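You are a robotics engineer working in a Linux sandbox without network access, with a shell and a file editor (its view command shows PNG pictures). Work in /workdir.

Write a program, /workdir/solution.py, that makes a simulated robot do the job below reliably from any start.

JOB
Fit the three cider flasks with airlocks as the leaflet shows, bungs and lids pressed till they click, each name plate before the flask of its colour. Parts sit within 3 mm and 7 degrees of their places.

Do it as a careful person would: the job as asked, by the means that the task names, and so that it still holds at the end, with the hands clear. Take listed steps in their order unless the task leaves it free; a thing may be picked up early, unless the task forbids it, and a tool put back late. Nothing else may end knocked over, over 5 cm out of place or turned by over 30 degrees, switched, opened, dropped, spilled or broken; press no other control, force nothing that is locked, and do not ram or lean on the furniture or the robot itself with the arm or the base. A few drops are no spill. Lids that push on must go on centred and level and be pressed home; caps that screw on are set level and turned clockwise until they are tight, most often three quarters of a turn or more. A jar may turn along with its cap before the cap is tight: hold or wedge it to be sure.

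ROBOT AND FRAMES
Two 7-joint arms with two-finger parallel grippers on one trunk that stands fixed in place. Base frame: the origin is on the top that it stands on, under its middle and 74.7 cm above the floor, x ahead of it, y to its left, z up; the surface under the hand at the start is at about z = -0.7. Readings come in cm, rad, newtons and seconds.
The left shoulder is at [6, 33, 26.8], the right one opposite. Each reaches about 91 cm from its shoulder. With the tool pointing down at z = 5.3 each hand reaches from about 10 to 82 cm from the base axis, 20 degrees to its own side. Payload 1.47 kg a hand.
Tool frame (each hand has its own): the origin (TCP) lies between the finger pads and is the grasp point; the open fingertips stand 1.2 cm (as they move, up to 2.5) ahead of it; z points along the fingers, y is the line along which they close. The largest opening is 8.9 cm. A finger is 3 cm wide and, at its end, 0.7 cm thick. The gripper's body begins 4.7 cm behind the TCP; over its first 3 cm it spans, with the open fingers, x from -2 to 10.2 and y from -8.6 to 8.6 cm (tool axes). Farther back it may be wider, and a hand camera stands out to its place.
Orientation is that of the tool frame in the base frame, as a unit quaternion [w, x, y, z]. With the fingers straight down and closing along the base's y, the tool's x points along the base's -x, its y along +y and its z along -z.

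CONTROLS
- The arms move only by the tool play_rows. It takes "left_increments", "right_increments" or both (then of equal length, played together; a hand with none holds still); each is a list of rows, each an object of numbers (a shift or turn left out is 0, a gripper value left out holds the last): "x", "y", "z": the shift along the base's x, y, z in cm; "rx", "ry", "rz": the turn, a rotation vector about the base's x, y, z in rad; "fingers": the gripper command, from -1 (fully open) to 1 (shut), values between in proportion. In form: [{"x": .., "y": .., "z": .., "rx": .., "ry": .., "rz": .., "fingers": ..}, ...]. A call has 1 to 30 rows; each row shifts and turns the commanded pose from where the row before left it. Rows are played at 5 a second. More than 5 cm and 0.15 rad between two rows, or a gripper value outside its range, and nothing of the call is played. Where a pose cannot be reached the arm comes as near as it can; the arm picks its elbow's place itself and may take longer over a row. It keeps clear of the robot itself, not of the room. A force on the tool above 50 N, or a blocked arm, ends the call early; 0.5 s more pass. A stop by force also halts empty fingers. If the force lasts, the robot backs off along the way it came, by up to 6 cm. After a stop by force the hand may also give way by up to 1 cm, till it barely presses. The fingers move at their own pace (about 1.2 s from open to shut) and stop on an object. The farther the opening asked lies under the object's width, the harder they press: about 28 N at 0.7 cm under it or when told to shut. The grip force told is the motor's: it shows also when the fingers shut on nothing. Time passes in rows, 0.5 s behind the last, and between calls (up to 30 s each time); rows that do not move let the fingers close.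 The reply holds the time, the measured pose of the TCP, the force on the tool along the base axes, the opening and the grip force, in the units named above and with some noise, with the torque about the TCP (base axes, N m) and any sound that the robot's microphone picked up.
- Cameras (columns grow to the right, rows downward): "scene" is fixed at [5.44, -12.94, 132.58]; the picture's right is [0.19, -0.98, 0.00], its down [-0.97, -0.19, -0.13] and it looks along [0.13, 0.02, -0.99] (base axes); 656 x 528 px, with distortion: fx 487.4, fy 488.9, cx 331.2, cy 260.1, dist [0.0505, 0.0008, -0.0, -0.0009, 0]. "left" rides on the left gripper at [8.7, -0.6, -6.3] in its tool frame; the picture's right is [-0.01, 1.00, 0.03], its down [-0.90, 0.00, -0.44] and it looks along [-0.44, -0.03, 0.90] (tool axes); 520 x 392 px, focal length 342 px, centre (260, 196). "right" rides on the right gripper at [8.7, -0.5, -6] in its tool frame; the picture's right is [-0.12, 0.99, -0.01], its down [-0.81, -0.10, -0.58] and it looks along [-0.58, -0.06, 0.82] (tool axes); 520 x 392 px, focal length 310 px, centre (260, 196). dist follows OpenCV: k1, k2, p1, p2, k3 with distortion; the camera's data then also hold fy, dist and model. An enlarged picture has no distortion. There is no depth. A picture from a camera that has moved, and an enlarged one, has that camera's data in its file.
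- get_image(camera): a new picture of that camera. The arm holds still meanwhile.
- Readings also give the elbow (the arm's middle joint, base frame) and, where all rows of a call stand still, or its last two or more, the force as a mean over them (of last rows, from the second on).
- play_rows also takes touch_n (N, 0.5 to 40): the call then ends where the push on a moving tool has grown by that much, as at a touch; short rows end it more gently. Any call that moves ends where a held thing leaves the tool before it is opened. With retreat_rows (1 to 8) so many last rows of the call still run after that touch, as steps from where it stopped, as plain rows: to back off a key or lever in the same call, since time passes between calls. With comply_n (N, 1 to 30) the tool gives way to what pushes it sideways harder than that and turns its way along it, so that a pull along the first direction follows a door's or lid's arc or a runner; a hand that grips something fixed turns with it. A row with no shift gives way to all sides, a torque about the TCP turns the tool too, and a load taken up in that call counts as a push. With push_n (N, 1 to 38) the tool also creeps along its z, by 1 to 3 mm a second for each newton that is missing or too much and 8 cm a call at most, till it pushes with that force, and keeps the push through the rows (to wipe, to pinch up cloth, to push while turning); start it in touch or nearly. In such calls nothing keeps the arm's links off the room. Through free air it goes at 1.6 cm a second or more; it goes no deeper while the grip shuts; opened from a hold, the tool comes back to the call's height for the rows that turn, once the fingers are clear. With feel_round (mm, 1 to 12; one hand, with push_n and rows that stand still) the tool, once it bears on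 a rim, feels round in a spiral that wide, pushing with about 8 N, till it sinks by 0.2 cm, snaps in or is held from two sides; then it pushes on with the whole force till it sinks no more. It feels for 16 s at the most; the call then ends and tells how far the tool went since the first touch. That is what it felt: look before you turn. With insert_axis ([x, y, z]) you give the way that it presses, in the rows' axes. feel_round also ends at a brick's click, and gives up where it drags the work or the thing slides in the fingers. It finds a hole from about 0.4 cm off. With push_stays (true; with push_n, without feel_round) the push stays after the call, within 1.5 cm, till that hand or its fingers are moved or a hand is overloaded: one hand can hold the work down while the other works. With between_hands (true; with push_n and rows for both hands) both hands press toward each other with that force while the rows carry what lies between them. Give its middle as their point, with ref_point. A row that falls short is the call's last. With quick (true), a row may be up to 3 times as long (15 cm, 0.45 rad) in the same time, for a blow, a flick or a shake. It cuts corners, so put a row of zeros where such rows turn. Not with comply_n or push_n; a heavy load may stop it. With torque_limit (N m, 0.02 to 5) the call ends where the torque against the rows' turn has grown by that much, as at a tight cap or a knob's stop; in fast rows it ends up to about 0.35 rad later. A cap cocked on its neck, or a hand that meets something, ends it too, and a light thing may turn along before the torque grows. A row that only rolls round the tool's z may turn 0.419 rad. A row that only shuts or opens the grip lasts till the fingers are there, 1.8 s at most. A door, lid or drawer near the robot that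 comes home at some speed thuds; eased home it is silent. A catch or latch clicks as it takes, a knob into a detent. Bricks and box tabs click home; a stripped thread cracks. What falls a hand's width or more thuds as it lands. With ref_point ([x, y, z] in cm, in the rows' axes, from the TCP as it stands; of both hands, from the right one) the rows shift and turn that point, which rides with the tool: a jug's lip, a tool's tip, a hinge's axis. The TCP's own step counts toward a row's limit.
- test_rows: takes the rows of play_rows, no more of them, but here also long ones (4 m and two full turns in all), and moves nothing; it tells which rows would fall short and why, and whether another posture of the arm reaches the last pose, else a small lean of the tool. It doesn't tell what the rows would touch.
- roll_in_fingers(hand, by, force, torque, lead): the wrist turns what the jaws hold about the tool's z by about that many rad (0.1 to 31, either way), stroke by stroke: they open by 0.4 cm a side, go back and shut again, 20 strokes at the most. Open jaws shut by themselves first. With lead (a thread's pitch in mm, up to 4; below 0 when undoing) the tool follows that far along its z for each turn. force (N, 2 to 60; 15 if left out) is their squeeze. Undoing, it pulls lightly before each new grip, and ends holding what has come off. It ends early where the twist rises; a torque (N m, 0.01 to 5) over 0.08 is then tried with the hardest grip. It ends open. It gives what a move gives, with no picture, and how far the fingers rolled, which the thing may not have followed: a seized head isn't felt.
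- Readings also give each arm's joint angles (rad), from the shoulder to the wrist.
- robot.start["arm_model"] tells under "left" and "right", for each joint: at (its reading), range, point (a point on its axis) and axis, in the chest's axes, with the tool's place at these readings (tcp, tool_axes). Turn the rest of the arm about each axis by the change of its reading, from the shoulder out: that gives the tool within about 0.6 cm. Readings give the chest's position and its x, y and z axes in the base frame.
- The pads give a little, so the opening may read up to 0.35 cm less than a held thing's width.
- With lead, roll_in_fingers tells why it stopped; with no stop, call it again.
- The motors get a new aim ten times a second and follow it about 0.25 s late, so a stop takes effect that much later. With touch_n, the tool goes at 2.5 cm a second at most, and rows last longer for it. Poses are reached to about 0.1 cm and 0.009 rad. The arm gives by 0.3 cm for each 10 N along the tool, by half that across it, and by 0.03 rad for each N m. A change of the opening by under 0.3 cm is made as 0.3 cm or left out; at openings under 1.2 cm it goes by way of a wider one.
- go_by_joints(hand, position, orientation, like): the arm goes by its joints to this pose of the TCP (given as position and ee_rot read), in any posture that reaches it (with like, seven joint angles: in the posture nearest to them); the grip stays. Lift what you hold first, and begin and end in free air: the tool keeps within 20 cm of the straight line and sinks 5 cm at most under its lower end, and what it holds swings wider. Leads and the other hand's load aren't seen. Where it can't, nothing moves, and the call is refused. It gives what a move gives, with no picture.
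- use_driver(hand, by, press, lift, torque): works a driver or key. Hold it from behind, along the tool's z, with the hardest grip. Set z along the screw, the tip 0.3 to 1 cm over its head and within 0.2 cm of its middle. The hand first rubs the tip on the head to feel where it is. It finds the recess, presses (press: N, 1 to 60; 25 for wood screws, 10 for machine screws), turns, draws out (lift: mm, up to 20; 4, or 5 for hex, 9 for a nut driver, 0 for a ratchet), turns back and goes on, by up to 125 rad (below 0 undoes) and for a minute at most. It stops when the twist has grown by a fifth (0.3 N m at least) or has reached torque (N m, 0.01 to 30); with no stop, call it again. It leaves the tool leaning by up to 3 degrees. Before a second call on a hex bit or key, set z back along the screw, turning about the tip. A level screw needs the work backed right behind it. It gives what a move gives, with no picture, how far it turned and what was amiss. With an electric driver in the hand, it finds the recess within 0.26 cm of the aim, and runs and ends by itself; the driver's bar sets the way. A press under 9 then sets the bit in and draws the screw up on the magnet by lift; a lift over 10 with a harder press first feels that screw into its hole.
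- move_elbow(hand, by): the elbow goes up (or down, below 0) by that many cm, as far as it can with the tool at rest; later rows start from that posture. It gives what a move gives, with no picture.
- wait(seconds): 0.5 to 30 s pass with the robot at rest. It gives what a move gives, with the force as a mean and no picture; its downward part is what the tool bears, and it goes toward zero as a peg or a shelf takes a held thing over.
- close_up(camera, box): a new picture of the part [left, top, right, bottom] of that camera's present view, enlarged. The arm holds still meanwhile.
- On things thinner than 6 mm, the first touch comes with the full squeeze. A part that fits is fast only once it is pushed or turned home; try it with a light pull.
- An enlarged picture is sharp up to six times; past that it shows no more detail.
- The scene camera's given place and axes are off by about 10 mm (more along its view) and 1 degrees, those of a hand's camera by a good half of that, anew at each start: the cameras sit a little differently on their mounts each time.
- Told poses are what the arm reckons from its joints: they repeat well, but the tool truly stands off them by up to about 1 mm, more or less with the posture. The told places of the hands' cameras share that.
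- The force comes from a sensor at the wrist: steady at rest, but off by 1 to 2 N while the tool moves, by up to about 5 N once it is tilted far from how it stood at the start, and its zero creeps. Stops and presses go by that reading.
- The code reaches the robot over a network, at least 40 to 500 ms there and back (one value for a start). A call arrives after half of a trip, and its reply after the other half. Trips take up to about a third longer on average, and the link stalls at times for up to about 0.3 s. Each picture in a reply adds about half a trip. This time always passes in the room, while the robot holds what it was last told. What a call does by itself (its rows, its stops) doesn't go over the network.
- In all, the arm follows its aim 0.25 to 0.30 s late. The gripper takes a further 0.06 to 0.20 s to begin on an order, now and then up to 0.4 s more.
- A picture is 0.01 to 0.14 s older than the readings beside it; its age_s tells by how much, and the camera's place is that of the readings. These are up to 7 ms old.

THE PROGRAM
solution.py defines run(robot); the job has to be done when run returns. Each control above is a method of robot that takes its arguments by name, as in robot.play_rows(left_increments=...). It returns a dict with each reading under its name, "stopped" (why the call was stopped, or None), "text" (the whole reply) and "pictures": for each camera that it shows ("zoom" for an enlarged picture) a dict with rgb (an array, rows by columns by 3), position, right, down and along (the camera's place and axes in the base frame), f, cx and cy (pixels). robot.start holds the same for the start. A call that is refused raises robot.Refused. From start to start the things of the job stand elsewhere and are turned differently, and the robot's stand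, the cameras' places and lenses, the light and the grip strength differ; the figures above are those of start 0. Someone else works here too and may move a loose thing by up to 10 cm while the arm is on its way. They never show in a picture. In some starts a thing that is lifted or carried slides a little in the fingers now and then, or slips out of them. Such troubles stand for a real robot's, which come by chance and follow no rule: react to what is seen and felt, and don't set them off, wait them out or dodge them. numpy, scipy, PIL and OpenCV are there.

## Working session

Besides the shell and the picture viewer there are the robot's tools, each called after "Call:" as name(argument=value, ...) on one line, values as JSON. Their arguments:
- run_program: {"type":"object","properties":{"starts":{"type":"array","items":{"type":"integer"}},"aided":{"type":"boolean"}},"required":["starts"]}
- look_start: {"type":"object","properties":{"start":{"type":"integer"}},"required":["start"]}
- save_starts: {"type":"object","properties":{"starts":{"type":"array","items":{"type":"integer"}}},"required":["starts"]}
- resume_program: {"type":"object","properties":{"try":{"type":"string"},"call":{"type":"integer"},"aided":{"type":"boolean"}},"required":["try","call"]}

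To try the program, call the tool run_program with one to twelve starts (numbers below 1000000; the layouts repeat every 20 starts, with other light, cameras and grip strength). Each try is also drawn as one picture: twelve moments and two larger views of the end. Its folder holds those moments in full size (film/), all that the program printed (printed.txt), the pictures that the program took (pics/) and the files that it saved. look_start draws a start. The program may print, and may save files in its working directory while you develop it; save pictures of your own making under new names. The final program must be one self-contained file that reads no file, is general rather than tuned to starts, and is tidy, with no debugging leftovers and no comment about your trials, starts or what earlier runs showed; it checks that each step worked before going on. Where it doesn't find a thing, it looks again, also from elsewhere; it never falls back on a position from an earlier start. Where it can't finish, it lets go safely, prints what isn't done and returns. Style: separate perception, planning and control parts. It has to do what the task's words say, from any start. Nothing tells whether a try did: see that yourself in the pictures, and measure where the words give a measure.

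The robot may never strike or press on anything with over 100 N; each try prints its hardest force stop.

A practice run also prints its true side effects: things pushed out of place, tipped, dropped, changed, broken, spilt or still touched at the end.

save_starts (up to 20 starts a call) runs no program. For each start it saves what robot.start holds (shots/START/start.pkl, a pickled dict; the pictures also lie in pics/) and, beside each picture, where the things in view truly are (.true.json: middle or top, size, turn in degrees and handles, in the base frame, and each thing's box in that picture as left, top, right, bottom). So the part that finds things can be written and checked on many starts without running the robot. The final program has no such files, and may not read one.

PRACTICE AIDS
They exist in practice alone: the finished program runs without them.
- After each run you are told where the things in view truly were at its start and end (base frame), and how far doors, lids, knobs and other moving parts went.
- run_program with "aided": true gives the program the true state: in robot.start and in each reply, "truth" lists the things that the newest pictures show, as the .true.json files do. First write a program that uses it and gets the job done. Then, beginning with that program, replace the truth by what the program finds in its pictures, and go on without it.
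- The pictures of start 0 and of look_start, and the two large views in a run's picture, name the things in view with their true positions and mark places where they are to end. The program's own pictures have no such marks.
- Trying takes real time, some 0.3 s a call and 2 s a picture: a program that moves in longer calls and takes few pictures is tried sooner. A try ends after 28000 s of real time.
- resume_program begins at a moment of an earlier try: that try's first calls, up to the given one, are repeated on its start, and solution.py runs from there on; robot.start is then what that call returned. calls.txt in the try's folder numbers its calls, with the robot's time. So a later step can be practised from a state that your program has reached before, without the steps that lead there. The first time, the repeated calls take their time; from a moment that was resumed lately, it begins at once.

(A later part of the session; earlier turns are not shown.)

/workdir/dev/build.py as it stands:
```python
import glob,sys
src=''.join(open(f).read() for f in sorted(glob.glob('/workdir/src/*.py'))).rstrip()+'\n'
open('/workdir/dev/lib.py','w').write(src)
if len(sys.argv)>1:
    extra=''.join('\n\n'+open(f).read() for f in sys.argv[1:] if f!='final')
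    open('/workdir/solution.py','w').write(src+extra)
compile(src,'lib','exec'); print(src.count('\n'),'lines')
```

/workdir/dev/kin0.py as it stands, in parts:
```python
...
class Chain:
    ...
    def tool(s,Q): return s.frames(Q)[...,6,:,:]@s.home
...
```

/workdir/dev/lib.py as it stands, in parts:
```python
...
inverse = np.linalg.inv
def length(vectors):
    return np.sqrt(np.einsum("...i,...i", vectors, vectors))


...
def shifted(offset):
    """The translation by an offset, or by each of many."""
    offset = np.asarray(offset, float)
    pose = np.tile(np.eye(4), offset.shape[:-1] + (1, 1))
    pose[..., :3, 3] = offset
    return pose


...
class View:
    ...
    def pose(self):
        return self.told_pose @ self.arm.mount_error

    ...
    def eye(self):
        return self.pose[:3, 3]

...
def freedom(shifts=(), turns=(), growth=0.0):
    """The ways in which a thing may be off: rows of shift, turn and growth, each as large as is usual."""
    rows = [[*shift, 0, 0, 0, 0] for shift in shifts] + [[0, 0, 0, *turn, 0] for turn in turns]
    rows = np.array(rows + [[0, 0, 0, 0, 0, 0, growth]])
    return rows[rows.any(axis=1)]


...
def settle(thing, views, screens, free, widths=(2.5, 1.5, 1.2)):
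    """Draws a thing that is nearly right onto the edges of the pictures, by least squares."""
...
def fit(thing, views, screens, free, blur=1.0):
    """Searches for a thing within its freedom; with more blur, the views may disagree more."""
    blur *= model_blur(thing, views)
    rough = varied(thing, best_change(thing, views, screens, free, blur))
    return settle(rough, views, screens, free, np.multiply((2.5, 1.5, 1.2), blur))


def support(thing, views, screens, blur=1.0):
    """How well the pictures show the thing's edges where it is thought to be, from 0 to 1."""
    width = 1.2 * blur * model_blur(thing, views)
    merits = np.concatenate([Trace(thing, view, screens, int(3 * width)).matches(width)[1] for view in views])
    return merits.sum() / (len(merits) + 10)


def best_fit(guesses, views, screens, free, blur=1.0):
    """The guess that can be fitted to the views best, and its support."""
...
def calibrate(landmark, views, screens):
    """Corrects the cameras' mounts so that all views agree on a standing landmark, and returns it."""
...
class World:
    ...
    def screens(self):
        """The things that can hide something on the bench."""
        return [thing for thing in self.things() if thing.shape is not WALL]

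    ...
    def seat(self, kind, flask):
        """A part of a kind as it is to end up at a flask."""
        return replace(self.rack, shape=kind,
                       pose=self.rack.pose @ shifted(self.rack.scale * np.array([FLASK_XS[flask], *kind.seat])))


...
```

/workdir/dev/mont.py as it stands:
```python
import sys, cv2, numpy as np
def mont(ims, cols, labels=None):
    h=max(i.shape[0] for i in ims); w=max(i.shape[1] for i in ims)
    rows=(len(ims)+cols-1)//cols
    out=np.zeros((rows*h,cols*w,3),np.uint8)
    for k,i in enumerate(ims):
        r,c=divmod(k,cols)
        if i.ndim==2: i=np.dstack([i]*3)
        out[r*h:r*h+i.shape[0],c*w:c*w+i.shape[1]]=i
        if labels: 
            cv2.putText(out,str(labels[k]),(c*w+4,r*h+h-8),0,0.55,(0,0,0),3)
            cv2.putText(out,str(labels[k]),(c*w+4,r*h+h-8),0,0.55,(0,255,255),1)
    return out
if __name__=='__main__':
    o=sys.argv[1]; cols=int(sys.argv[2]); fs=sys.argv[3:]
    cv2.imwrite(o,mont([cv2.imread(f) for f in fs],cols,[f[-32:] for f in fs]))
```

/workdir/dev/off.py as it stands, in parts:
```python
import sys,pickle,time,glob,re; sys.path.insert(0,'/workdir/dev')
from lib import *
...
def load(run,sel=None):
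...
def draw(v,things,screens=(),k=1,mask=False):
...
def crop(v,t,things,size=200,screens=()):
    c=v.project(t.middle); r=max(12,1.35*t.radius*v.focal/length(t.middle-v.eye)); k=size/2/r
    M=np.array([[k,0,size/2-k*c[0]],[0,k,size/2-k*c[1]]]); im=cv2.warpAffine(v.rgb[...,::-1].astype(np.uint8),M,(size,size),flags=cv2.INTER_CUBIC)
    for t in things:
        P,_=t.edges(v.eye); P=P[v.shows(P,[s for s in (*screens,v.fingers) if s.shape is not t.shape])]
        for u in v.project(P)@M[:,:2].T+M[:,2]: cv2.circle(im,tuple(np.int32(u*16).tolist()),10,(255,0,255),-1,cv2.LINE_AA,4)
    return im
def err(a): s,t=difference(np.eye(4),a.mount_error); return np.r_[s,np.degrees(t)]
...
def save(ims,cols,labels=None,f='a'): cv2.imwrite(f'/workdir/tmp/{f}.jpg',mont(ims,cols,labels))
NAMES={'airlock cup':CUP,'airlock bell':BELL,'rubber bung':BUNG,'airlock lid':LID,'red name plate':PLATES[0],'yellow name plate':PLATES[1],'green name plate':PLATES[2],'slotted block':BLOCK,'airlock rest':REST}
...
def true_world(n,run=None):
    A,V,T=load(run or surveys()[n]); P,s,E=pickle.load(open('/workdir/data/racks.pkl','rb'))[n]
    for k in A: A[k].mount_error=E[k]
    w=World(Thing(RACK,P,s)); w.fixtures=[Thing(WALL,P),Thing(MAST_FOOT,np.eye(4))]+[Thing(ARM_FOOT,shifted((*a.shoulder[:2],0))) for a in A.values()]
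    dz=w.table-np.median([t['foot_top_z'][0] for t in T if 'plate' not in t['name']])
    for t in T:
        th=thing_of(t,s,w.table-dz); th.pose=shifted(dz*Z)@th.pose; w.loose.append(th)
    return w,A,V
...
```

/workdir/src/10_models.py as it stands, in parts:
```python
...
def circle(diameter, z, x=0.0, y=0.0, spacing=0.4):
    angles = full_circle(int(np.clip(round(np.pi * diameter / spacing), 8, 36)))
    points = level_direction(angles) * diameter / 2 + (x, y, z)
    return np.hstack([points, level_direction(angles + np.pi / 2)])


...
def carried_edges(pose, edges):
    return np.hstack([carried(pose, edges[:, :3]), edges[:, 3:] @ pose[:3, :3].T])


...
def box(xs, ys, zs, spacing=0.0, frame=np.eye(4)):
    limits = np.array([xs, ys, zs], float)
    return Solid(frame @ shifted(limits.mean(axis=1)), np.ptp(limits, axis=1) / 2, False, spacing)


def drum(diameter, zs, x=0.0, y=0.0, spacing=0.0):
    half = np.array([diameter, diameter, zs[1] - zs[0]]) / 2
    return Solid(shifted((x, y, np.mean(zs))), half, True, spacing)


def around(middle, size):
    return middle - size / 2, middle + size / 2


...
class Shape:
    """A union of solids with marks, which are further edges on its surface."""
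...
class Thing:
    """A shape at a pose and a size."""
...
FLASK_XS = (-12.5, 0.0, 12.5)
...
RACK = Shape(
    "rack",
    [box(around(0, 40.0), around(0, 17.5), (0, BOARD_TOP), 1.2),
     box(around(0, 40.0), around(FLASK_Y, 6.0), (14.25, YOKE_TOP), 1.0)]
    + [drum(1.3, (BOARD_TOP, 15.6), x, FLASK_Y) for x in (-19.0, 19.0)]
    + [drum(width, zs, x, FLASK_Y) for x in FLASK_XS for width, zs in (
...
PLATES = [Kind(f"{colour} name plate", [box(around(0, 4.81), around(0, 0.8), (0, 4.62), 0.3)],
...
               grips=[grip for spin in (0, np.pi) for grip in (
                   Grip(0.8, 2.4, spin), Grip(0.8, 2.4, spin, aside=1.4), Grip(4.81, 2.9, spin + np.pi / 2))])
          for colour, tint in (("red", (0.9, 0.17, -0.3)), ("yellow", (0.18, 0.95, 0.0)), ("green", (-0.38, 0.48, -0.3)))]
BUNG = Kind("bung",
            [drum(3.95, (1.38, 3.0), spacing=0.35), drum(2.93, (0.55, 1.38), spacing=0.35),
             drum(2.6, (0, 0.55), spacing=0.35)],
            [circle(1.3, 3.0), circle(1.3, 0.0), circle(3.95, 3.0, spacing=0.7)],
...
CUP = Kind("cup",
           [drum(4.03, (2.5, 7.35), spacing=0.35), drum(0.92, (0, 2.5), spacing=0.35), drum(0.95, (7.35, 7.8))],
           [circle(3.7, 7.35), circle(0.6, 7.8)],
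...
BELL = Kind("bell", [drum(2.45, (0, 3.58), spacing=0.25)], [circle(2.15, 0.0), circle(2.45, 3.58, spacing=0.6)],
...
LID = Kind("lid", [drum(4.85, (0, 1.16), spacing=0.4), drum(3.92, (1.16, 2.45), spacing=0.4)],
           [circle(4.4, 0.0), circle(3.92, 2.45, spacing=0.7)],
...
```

```bash
cd /workdir && cat > src/28_near.py <<'E'
# ======================================================================================
# Perception: close looks
# ======================================================================================


def find_held(part, view):
    """A part in the fingers, which may have slid or swung from where it was taken, and its support."""
    x, y, z = view.tool[:3, :3].T
    best, score = part, 0.0
    for slide, swing in ((0.2, 0.03), (0.7, 0.2)):
        free = freedom([slide * x, 0.1 * y, slide * z], [0.01 * x, swing * y, 0.01 * z])
        held, agreement = best_fit([part], [view], (), free)
        if agreement > 1.1 * score:
            best, score = held, agreement
    return best, score


def assembly(world):
    """The rack and what has been fitted to it, as one thing."""
    solids, marks = list(RACK.solids), list(RACK.marks)
    for (kind, flask) in world.fitted:
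        frame = shifted((FLASK_XS[flask], *kind.seat))
        solids += [replace(solid, frame=frame @ solid.frame, spacing=solid.spacing * (kind is not BELL)) for solid in kind.solids]
        marks += [carried_edges(frame, mark) for mark in kind.marks if kind is not BELL]
    return replace(world.rack, shape=Shape("assembly", solids, marks))


def rack_offset(view, world, screens):
    """The motion that takes the rack from where it is thought to be to where a view shows it."""
    whole = assembly(world)
    return fit(whole, [view], screens, freedom(0.2 * np.eye(3), 0.004 * np.eye(3))).pose @ inverse(whole.pose)


E
python dev/build.py; cat > tmp/t.py <<'E'
import sys; sys.path.insert(0,'/workdir/dev')
from off import *
w,_,_=true_world(18); A,V,T=load('runs/015_start98'); w.loose=[]
w.rack=calibrate(w.rack,V[2::3],()); print(w.rack.pose[:3,3],w.rack.scale,[err(a) for a in A.values()])
ims=[]; j=0
for kinds in (PLATES,[BUNG]*3,[CUP]*3,[BELL]*3,[LID]*3):
    for i,k in enumerate(kinds):
        s=w.seat(k,i); o=f'{k.name[:4]} {i}'
        inhand=inverse(V[j+1].tool)@shifted(Z*(k is BELL))@s.pose
        for m,v in enumerate(V[j:j+3]):
            t0=time.time()
            if m<2: h,sc=find_held(replace(s,pose=v.tool@inhand),v)
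            else: h,sc=best_fit([s],[v],w.screens(),freedom(.2*np.eye(3),.02*np.eye(3)))
            D=rack_offset(v,w,[h]); seen=replace(s,pose=D@s.pose)
            tr=min([t for t in v.truth if NAMES.get(t['name']) is k],key=lambda t:length(t['centre']-h.middle))
            tr2=min([t for t in V[j+2].truth if NAMES.get(t['name']) is (CUP if k is BELL else k)],key=lambda t:length(t['centre']-s.middle))
            e=(h.middle-seen.middle)-(np.array(tr['centre'])-tr2['centre']-2.3*Z*(k is BELL))
            o+=f' | e{e} s{sc:.2f} a{np.degrees(np.arccos(h.pose[2,2])):.0f}/{tr["tilt"]}'+(f' D{seen.middle-s.middle}' if m==0 else '')
            if i==1 and m==0: ims.append(draw(v,[h,replace(assembly(w),pose=D@w.rack.pose)],[h,v.fingers]))
        print(o); j+=3; w.fitted[k,i]=s
save(ims,3)
E
timeout 500 python tmp/t.py
```

```text
1589 lines
[ 35.4  -22.92  -0.32] 0.9683455708345592 [array([-0.51, -0.42,  0.08, -0.92, -0.06, -0.34]), array([ 0.15,  0.17, -0.24, -0.14,  0.01,  0.13])]
red  0 | e[-0.08 -0.05  0.15] s0.67 a2/1 D[ 0.02  0.03 -0.03] | e[-0.38 -0.09  0.74] s0.62 a16/1 | e[-0.04 -0.01  0.09] s0.70 a1/0
yell 1 | e[-0.09 -0.01 -0.04] s0.58 a6/0 D[ 0.02  0.03 -0.01] | e[-0.49 -0.18  0.88] s0.67 a14/4 | e[-0.04  0.01  0.08] s0.74 a0/0
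gree 2 | e[-0.07  0.03 -0.76] s0.63 a8/0 D[-0.01 -0.    0.02] | e[-0.1  -0.01 -0.29] s0.69 a8/1 | e[-0.03 -0.   -0.02] s0.71 a0/0
bung 0 | e[ 0.15 -0.44  0.38] s0.52 a1/0 D[-0.03  0.06 -0.04] | e[ 0.12 -0.28  0.32] s0.59 a1/0 | e[ 0.16 -0.49  1.01] s0.62 a2/0
bung 1 | e[-0.   -0.31  0.2 ] s0.49 a0/0 D[-0.01  0.03  0.03] | e[-0.05 -0.36  0.28] s0.57 a1/0 | e[-0.1  -0.45  0.53] s0.63 a2/0
bung 2 | e[-0.19 -0.31  0.19] s0.54 a1/0 D[-0.06 -0.06  0.06] | e[-0.11 -0.14  0.15] s0.60 a0/0 | e[-0.25 -0.26  0.6 ] s0.57 a2/0
cup 0 | e[-0.06  0.2  -0.04] s0.60 a0/1 D[ 0.01 -0.06  0.03] | e[-0.05  0.1   0.05] s0.61 a1/1 | e[ 0.22 -0.28  0.87] s0.68 a1/0
cup 1 | e[-0.07  0.2  -0.14] s0.63 a1/1 D[ 0.05 -0.08  0.01] | e[-0.    0.26 -0.11] s0.60 a0/0 | e[ 0.2  -0.21  0.53] s0.70 a1/0
cup 2 | e[-0.08  0.05 -0.03] s0.58 a1/0 D[ 0.05 -0.01  0.13] | e[0.02 0.04 0.28] s0.54 a3/0 | e[0.21 0.08 0.52] s0.67 a1/0
bell 0 | e[ 0.05  0.14 -0.  ] s0.64 a3/0 D[0.03 0.03 0.15] | e[-0.08  0.13 -0.09] s0.50 a5/0 | e[0.07 0.15 0.45] s0.67 a0/0
bell 1 | e[-0.22  0.08 -0.23] s0.59 a4/1 D[ 0.01 -0.05  0.04] | e[-0.18  0.13 -0.21] s0.38 a4/0 | e[0.23 0.07 0.33] s0.66 a2/0
bell 2 | e[-0.16  0.09 -0.31] s0.63 a0/0 D[ 0.07 -0.01  0.2 ] | e[0.14 0.11 0.09] s0.37 a2/0 | e[0.32 0.05 0.38] s0.67 a2/0
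lid 0 | e[ 0.06 -0.1   0.17] s0.60 a2/1 D[0.05 0.04 0.04] | e[-0.07  0.05  0.08] s0.61 a3/1 | e[0.   0.01 0.14] s0.64 a2/0
lid 1 | e[ 0.05  0.05 -0.19] s0.59 a1/0 D[ 0.05 -0.1   0.13] | e[ 0.02  0.1  -0.18] s0.62 a2/0 | e[-0.    0.07 -0.37] s0.58 a2/0
lid 2 | e[-0.05 -0.12 -0.09] s0.64 a2/1 D[0.01 0.04 0.11] | e[-0.07 -0.07 -0.08] s0.63 a0/3 | e[-0.02 -0.03 -0.06] s0.60 a2/0
```

View /workdir/tmp/a.jpg

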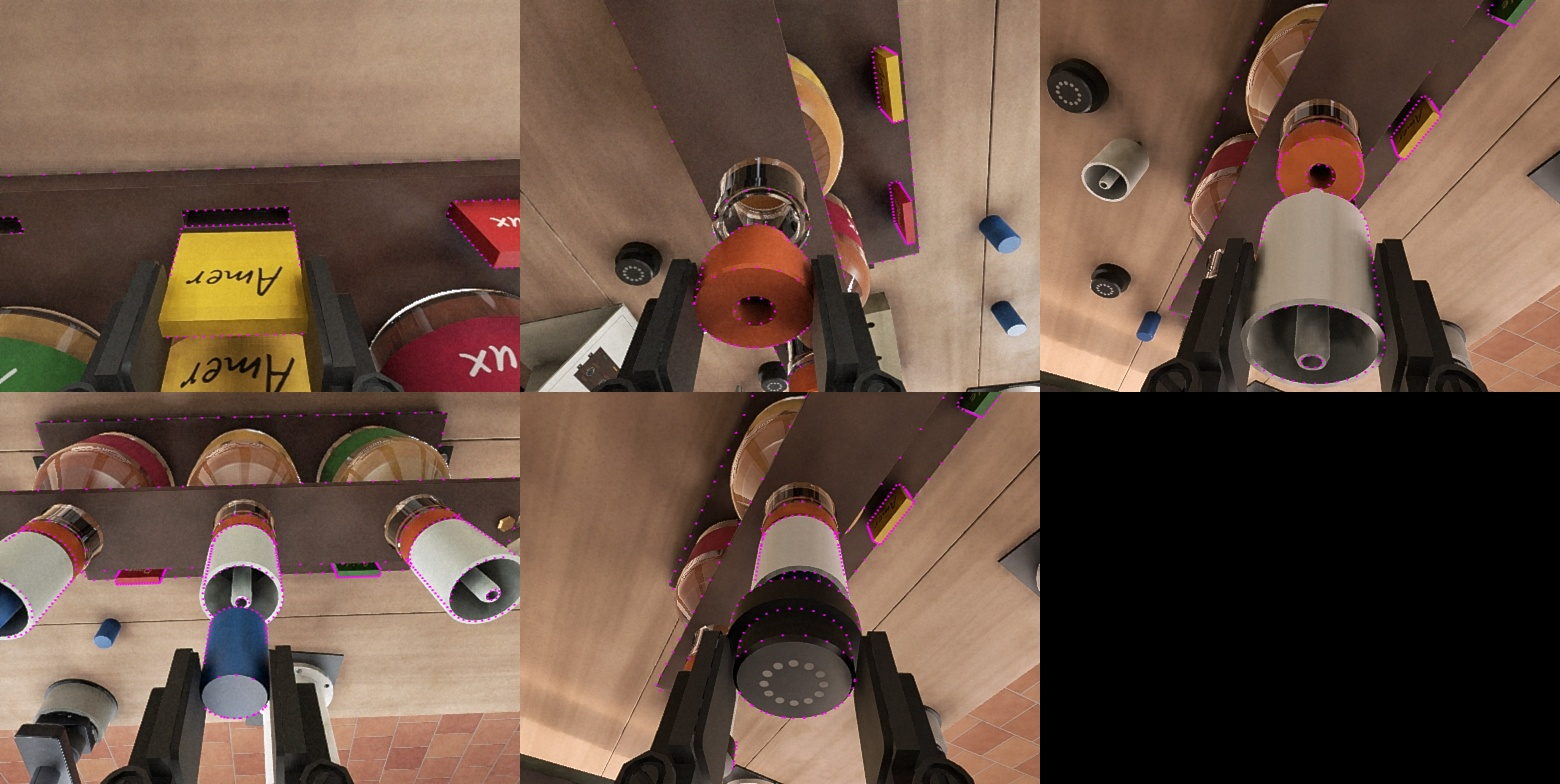

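```bash
cd /workdir && cat > dev/dims.py <<'E'
from off import *
w,_,_=true_world(18); A,V,T=load('/workdir/runs/015_start98'); w.loose=[]
w.rack=calibrate(w.rack,V[2::3],()); S=w.rack.scale
MK={'bung':(lambda p:Shape('b',[drum(p[0],(p[1],p[2]),spacing=.35),drum(p[4],(0,p[1]),spacing=.35)],[circle(p[3],p[2]),circle(p[0],p[2],spacing=.7)]),[4.1,1.5,3.05,1.3,2.9]),
'cup':(lambda p:Shape('c',[drum(p[0],(p[1],p[2]),spacing=.35),drum(1,(0,p[1]),spacing=.35)],[circle(p[3],p[2]),circle(p[4],p[5])]),[4.15,2.6,7.4,3.8,.6,7.85]),
'bell':(lambda p:Shape('c',[drum(p[0],(p[2],p[1]),spacing=.25)],[circle(p[0],p[1],spacing=.6)]),[2.5,3.6,0]),
'lid':(lambda p:Shape('c',[drum(p[0],(p[4],p[1]),spacing=.4),drum(p[2],(p[1],p[3]),spacing=.4)],[circle(p[2],p[3],spacing=.7)]),[4.95,1.16,4.1,2.45,0]),
'plate':(lambda p:Shape('c',[box(around(0,p[0]),around(0,p[1]),(0,p[2]),.3)]),[4.8,.8,4.6])}
OBS={k:[] for k in MK}; j=0
for kinds in (PLATES,[BUNG]*3,[CUP]*3,[BELL]*3,[LID]*3):
    for i,k in enumerate(kinds):
        s=w.seat(k,i)
        for m,v in enumerate(V[j:j+3]):
            tr=min([t for t in v.truth if NAMES.get(t['name']) is k],key=lambda t:length(t['centre']-s.middle))
            h=replace(s,pose=shifted(tr['centre']-s.middle)@s.pose)
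            if m==2: print(k.name[:4],(h.middle-s.middle),end=' ')
            if tr['tilt']<=1: OBS[k.name.split()[-1]].append((rack_offset(v,w,[h])@h.pose,v,[t for t in w.screens() if t.shape is not CUP or k is BELL],m))
        j+=3; w.fitted[k,i]=s
print()
ims=[]
for name,(mk,p) in MK.items():
    p=np.array(p,float); O=OBS[name]; off=np.zeros((len(O),3))
    for it in range(3):
        off=[settle(Thing(mk(p),P,S),[v],sc,freedom(.03*np.eye(3)),(4,3,2)).pose[:3,3]-P[:3,3] for P,v,sc,m in O]
        f=lambda p:np.mean([support(Thing(mk(p),shifted(o)@P,S),[v],sc) for o,(P,v,sc,m) in zip(off,O)])
        for i in range(len(p)):
            c=[p+d*np.eye(len(p))[i] for d in (-.1,-.04,-.015,0,.015,.04,.1)]; p=max(c,key=f)
    print(name,p,round(f(p),3),np.mean(off,0))
    for q in (0,-1):
        P,v,sc,m=O[q]; t=Thing(mk(p),shifted(off[q])@P,S); v.rgb=255*(v.rgb/255)**.6; ims.append(crop(v,t,[t],300,sc))
save(ims,5)
E
timeout 550 python dev/dims.py
```

```text
red  [-0.06 -0.06 -0.  ] yell [-0.1   0.03 -0.  ] gree [-0.04  0.03 -0.  ] bung [-0.09 -0.05  0.08] bung [-0.03 -0.06 -0.02] bung [-0.07 -0.07 -0.02] cup [-0.09  0.05  0.07] cup [-0.03  0.04 -0.03] cup [-0.07  0.03 -0.03] bell [-0.09  0.35  0.15] bell [ 0.17  0.14 -0.05] bell [-0.07  0.13 -0.05] lid [-0.09 -0.05  0.31] lid [-0.03 -0.06  0.01] lid [-0.07 -0.07  0.01] 
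bung [4.1  1.46 3.03 1.42 2.8 ] 0.546 [ 0.06  0.02 -0.02]
cup [4.22 2.78 7.35 3.71 0.67 7.83] 0.594 [ 0.02  0.03 -0.03]
bell [2.43 3.54 0.03] 0.51 [ 0.02  0.06 -0.04]
lid [ 4.8   1.27  4.    2.33 -0.01] 0.613 [ 0.08  0.02 -0.06]
plate [4.81 0.85 4.6 ] 0.634 [0.03 0.   0.04]
```

View /workdir/tmp/a.jpg

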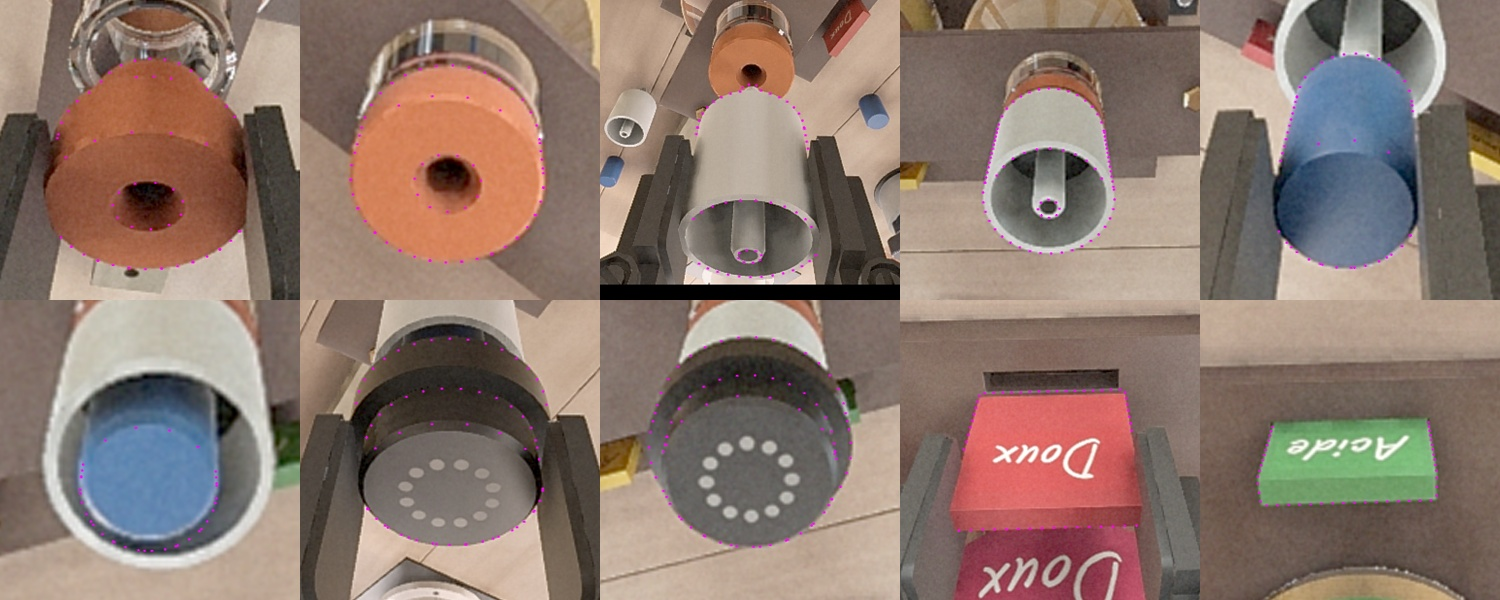

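```bash
cd /workdir && ls && wc -l src/*.py && cat src/00_head.py src/10_models.py
```

```text
data
dev
pics
runs
shots
solution.py
src
start0
tmp
   92 src/00_head.py
  275 src/10_models.py
  190 src/15_robot.py
  261 src/20_perception.py
  120 src/25_finding.py
  153 src/27_parts.py
   33 src/28_near.py
  382 src/30_planning.py
   85 src/40_control.py
 1591 total
"""Fits three cider flasks with their name plates and airlocks.

The file has five parts: geometry, models of the things and of the robot, perception,
planning and control. Lengths are in cm, angles in rad, forces in N, and poses are
4 x 4 matrices in the base frame unless said otherwise.
"""
import itertools
from dataclasses import dataclass, field, replace
from functools import cached_property

import cv2
import numpy as np
from scipy.spatial.transform import Rotation

# ======================================================================================
# Geometry
# ======================================================================================

X, Y, Z = np.eye(3)
inverse = np.linalg.inv


def length(vectors):
    return np.sqrt(np.einsum("...i,...i", vectors, vectors))


def unit(vectors):
    return vectors / np.maximum(length(vectors), 1e-9)[..., None]


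def wrapped(angles):
    return (angles + np.pi) % (2 * np.pi) - np.pi


def full_circle(count):
    return np.arange(count) * 2 * np.pi / count


def level_direction(angles):
    return np.stack([np.cos(angles), np.sin(angles), np.zeros_like(angles)], axis=-1)


def shifted(offset):
    """The translation by an offset, or by each of many."""
    offset = np.asarray(offset, float)
    pose = np.tile(np.eye(4), offset.shape[:-1] + (1, 1))
    pose[..., :3, 3] = offset
    return pose


def turned(axis, angle=1.0):
    """The rotation about an axis by an angle, or by each of many."""
    vector = np.asarray(axis, float) * np.asarray(angle, float)[..., None]
    pose = np.tile(np.eye(4), vector.shape[:-1] + (1, 1))
    if vector.size:
        matrices = Rotation.from_rotvec(vector.reshape(-1, 3)).as_matrix()
        pose[..., :3, :3] = matrices.reshape(vector.shape + (3,))
    return pose


def from_axes(axes, position):
    """The pose whose x, y and z axes are given."""
    return shifted(position) @ turned(Rotation.from_matrix(np.transpose(axes)).as_rotvec())


def carried(pose, points):
    """Points given in the frame of a pose, or of each of many, seen from outside it."""
    points = np.asarray(points, float)
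    offset = pose[..., :3, 3] if points.ndim == 1 else pose[..., None, :3, 3]
    return points @ np.swapaxes(pose[..., :3, :3], -1, -2) + offset


def difference(start, goal):
    """The shift and the rotation vector that lead from one pose to another."""
    turn = Rotation.from_matrix(goal[:3, :3] @ start[:3, :3].T).as_rotvec()
    return goal[:3, 3] - start[:3, 3], turn


def nudged(pose, shift, turn):
    """A pose shifted, and turned about its own origin."""
    origin = pose[:3, 3]
    return shifted(origin + shift) @ turned(turn) @ shifted(-origin) @ pose


def straight_line(start, goal, stride, swing=0.1):
    """Evenly spaced poses from just after start up to goal."""
    shift, turn = difference(start, goal)
    count = int(np.ceil(max(length(shift) / stride, length(turn) / swing, 1e-6)))
    shares = np.arange(1, count + 1)[:, None] / count
    return list(nudged(start, shares * shift, shares * turn))


# ======================================================================================
# Models: the things of the job, at their nominal size
# ======================================================================================


def line(start, end, spacing=1.0):
    """Samples of a straight edge, each a point and a tangent."""
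    start, end = np.asarray(start, float), np.asarray(end, float)
    count = int(np.clip(round(length(end - start) / spacing), 1, 24))
    points = start + (np.arange(count)[:, None] + 0.5) / count * (end - start)
    return np.hstack([points, np.tile(unit(end - start), (count, 1))])


def circle(diameter, z, x=0.0, y=0.0, spacing=0.4):
    angles = full_circle(int(np.clip(round(np.pi * diameter / spacing), 8, 36)))
    points = level_direction(angles) * diameter / 2 + (x, y, z)
    return np.hstack([points, level_direction(angles + np.pi / 2)])


def rectangle(xs, ys, z, spacing=1.0):
    corners = [(xs[i], ys[j], z) for i, j in ((0, 0), (1, 0), (1, 1), (0, 1), (0, 0))]
    return np.vstack([line(a, b, spacing) for a, b in zip(corners, corners[1:])])


def carried_edges(pose, edges):
    return np.hstack([carried(pose, edges[:, :3]), edges[:, 3:] @ pose[:3, :3].T])


def covered_aside(body, eye, edges, gaps):
    """For each gap and edge, whether the eye sees the body at that distance on both sides of the edge."""
    rays = edges[:, :3] - eye
    aside = np.multiply.outer(np.outer(gaps, (-1, 1)), unit(np.cross(edges[:, 3:], rays)))
    probes = eye + 5 * (rays + aside).reshape(-1, 3)
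    return body.hides(eye, probes, 0.0).reshape(len(gaps), 2, -1).all(axis=1)


@dataclass(eq=False)
class Solid:
    """A box, or a drum along its own z; its outline is sampled if it has a spacing."""

    frame: np.ndarray
    half: np.ndarray
    is_round: bool
    spacing: float

    @cached_property
    def inward(self):
        return inverse(self.frame)

    @cached_property
    def corners(self):
        if self.is_round:
            ring = level_direction(full_circle(16))
            signs = np.vstack([ring - Z, ring + Z])
        else:
            signs = np.array(list(itertools.product((-1, 1), repeat=3)))
        return carried(self.frame, signs * self.half)

    @cached_property
    def creases(self):
        x, y, z = self.half
        if self.is_round:
            return [circle(2 * x, level, spacing=self.spacing) for level in (-z, z)]
        faces = [rectangle((-x, x), (-y, y), level, self.spacing) for level in (-z, z)]
        return faces + [line((a, b, -z), (a, b, z), self.spacing) for a in (-x, x) for b in (-y, y)]

    def outline(self, eye):
        """The creases, and for a drum the two flanks, that bound the solid as an eye sees it."""
        edges = list(self.creases)
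        if self.is_round:
            x, y, _ = carried(self.inward, eye)
            radius, _, z = self.half
            aside = np.arccos(radius / max(np.hypot(x, y), radius))
            for foot in radius * level_direction(np.arctan2(y, x) + np.array([-aside, aside])):
                edges.append(line(foot - z * Z, foot + z * Z, self.spacing))
        edges = carried_edges(self.frame, np.vstack(edges))
        return edges[~covered_aside(self, eye, edges, [0.005])[0]]

    def distance(self, points):
        local = carried(self.inward, points)
        beyond = np.abs(local) - self.half
        if self.is_round:
            beyond = beyond[:, 1:]
            beyond[:, 0] = length(local[:, :2]) - self.half[0]
        return length(np.maximum(beyond, 0)) + np.minimum(beyond.max(axis=1), 0)

    def hides(self, eye, points, grown):
        """Whether the solid, grown by a margin, lies between an eye and each point."""
        eye = carried(self.inward, eye)
        rays = carried(self.inward, points) - eye + 1e-9
        half = self.half + grown
        first, second = (-half - eye) / rays, (half - eye) / rays
        enter, leave = np.minimum(first, second), np.maximum(first, second)
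        if self.is_round:
            square = length(rays[:, :2]) ** 2
            nearest = -(rays[:, :2] @ eye[:2]) / square
            chord = nearest ** 2 - (eye[:2] @ eye[:2] - half[0] ** 2) / square
            chord = np.sign(chord) * np.sqrt(np.abs(chord))
            enter[:, 0], leave[:, 0] = nearest - chord, nearest + chord
        return np.maximum(enter.max(axis=1), 0) < np.minimum(leave.min(axis=1), 1)


def box(xs, ys, zs, spacing=0.0, frame=np.eye(4)):
    limits = np.array([xs, ys, zs], float)
    return Solid(frame @ shifted(limits.mean(axis=1)), np.ptp(limits, axis=1) / 2, False, spacing)


def drum(diameter, zs, x=0.0, y=0.0, spacing=0.0):
    half = np.array([diameter, diameter, zs[1] - zs[0]]) / 2
    return Solid(shifted((x, y, np.mean(zs))), half, True, spacing)


def around(middle, size):
    return middle - size / 2, middle + size / 2


@dataclass(eq=False)
class Shape:
    """A union of solids with marks, which are further edges on its surface."""

    name: str
    solids: list
    marks: list = field(default_factory=list)

    @cached_property
    def corners(self):
        return np.vstack([solid.corners for solid in self.solids])

    @cached_property
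    def middle(self):
        return (self.corners.min(axis=0) + self.corners.max(axis=0)) / 2

    @cached_property
    def radius(self):
        return length(self.corners - self.middle).max()

    def hides(self, eye, points, grown):
        return np.any([solid.hides(eye, points, grown) for solid in self.solids], axis=0)

    def edges(self, eye, gap):
        """The outlines and marks that an eye sees, but for those that run less than a gap inside the silhouette."""
        edges = np.vstack([solid.outline(eye) for solid in self.solids if solid.spacing] + self.marks)
        edges = edges[~self.hides(eye, edges[:, :3], -0.01)]
        inside, well_inside = covered_aside(self, eye, edges, [0.005, gap])
        return edges[~inside | well_inside]


@dataclass(eq=False)
class Thing:
    """A shape at a pose and a size."""

    shape: Shape
    pose: np.ndarray
    scale: float = 1.0

    @property
    def middle(self):
        return self.to_world(self.shape.middle)

    @property
    def radius(self):
        return self.shape.radius * self.scale

    @property
    def corners(self):
        return self.to_world(self.shape.corners)

    def to_world(self, points):
        return carried(self.pose, np.multiply(points, self.scale))

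    def to_local(self, points):
        return (points - self.pose[:3, 3]) @ self.pose[:3, :3] / self.scale

    def distance(self, points):
        local = self.to_local(points)
        return self.scale * np.min([solid.distance(local) for solid in self.shape.solids], axis=0)

    def hides(self, eye, points, grown=0.0):
        return self.shape.hides(self.to_local(eye), self.to_local(points), grown)

    def edges(self, eye, gap=0.3):
        edges = self.shape.edges(self.to_local(eye), gap)
        return self.to_world(edges[:, :3]), edges[:, 3:] @ self.pose[:3, :3].T


# The rack's origin is on the table under its middle; y points to its back.
FLASK_XS = (-12.5, 0.0, 12.5)
FLASK_Y = 2.85
FLASK_WIDTH = 10.2
SLOT_Y = -6.98
BOARD_TOP = 1.6
YOKE_TOP = 15.1
NECK_TOP = 17.7
LABEL_HEIGHT = 5.0

RACK = Shape(
    "rack",
    [box(around(0, 40.0), around(0, 17.5), (0, BOARD_TOP), 1.2),
     box(around(0, 40.0), around(FLASK_Y, 6.0), (14.25, YOKE_TOP), 1.0)]
    + [drum(1.3, (BOARD_TOP, 15.6), x, FLASK_Y) for x in (-19.0, 19.0)]
    + [drum(width, zs, x, FLASK_Y) for x in FLASK_XS for width, zs in (
        (FLASK_WIDTH, (BOARD_TOP, 10.0)), (9.2, (10.0, 11.5)), (7.2, (11.5, 13.0)), (4.3, (13.0, NECK_TOP)))]
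    + [box(around(x, 2.3), around(y, 2.3), (0, 0.3)) for x in (-21.15, 21.15) for y in (-2.75, 4.15)],
    [rectangle(around(x, 4.9), around(SLOT_Y, 0.9), BOARD_TOP, 0.4) for x in FLASK_XS]
    + [circle(4.3, NECK_TOP, x, FLASK_Y, 1.0) for x in FLASK_XS])

BLOCK_SLOTS = (-7.8, 0.0, 7.8)
BLOCK = Shape("slotted block", [box(around(0, 21.88), around(0, 5.2), (0, 1.62), 1.0)])
REST = Shape("airlock rest", [box(around(0, 18.87), around(0, 5.63), (0, 2.8), 1.0)],
             [circle(1.2, 2.8, x) for x in (-6.6, 0.0, 6.6)])
LEAFLET = Shape("leaflet", [box(around(0, 43.0), (0, 0.2), (0, 31.1), 2.0, turned(X, -0.507)),
                            box(around(0, 40.0), (8.0, 19.7), (0, 13.0)),
                            box(around(0, 40.0), (14.0, 17.0), (0, 24.0))])

# The rack is screwed to a bench that stands against a wall; both have their origin under the rack's middle.
BENCH = Shape("bench", [box(around(0, 140.0), (-38.2, 49.8), (-0.1, 0), 3.0)])
WALL = Shape("wall", [box(around(0, 600), (48.8, 150), (-100, 200))])


@dataclass
class Grip:
    """A place where the fingers can hold a part."""

    width: float
    low: float  # how near to the part's foot the fingers reach
    spin: float = 0.0  # from the part's y to the line along which they close
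    aside: float = 0.0  # how far they stop short of its middle


@dataclass(eq=False, kw_only=True)
class Kind(Shape):
    """A kind of part. Its origin is in the middle of its foot."""

    tint: tuple  # redness, yellowness and brightness against the table, as logarithms of ratios
    tint_spread: tuple
    seat: tuple  # y and z of its place in the rack
    depth: float  # how far it goes into, or over, what takes it
    grips: list
    is_round: bool = True
    clicks: bool = False
    let_go: float = 0.0  # how far above its place the fingers have to leave it

    @cached_property
    def height(self):
        return self.corners[:, 2].max()


# A plate's name faces its -y.
PLATES = [Kind(f"{colour} name plate", [box(around(0, 4.81), around(0, 0.8), (0, 4.62), 0.3)],
               tint=tint, tint_spread=(0.17, 0.2, 0.6), seat=(SLOT_Y, 0.5), depth=1.1, is_round=False,
               grips=[grip for spin in (0, np.pi) for grip in (
                   Grip(0.8, 2.4, spin), Grip(0.8, 2.4, spin, aside=1.4), Grip(4.81, 2.9, spin + np.pi / 2))])
          for colour, tint in (("red", (0.9, 0.17, -0.3)), ("yellow", (0.18, 0.95, 0.0)), ("green", (-0.38, 0.48, -0.3)))]
BUNG = Kind("bung",
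            [drum(3.95, (1.38, 3.0), spacing=0.35), drum(2.93, (0.55, 1.38), spacing=0.35),
             drum(2.6, (0, 0.55), spacing=0.35)],
            [circle(1.3, 3.0), circle(1.3, 0.0), circle(3.95, 3.0, spacing=0.7)],
            tint=(0.73, 0.5, -0.2), tint_spread=(0.17, 0.2, 0.6),
            seat=(FLASK_Y, 16.2), depth=1.5, grips=[Grip(3.95, 1.85)], clicks=True)
CUP = Kind("cup",
           [drum(4.03, (2.5, 7.35), spacing=0.35), drum(0.92, (0, 2.5), spacing=0.35), drum(0.95, (7.35, 7.8))],
           [circle(3.7, 7.35), circle(0.6, 7.8)],
           tint=(0.01, 0.06, -0.3), tint_spread=(0.07, 0.09, 1.1),
           seat=(FLASK_Y, 16.6), depth=2.6, grips=[Grip(4.03, 4.3), Grip(4.03, 5.8)])
BELL = Kind("bell", [drum(2.45, (0, 3.58), spacing=0.25)], [circle(2.15, 0.0), circle(2.45, 3.58, spacing=0.6)],
            tint=(-0.38, -0.43, -0.3), tint_spread=(0.17, 0.2, 0.6),
            seat=(FLASK_Y, 21.1), depth=3.3, grips=[Grip(2.45, 2.5), Grip(2.45, 3.15)], let_go=0.7)
LID = Kind("lid", [drum(4.85, (0, 1.16), spacing=0.4), drum(3.92, (1.16, 2.45), spacing=0.4)],
           [circle(4.4, 0.0), circle(3.92, 2.45, spacing=0.7)],
           tint=(0.07, 0.08, -1.1), tint_spread=(0.09, 0.11, 0.4),
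           seat=(FLASK_Y, 23.16), depth=0.8, grips=[Grip(4.3, 1.35)], clicks=True)
AIRLOCK = [BUNG, CUP, BELL, LID]
KINDS = PLATES + AIRLOCK
```

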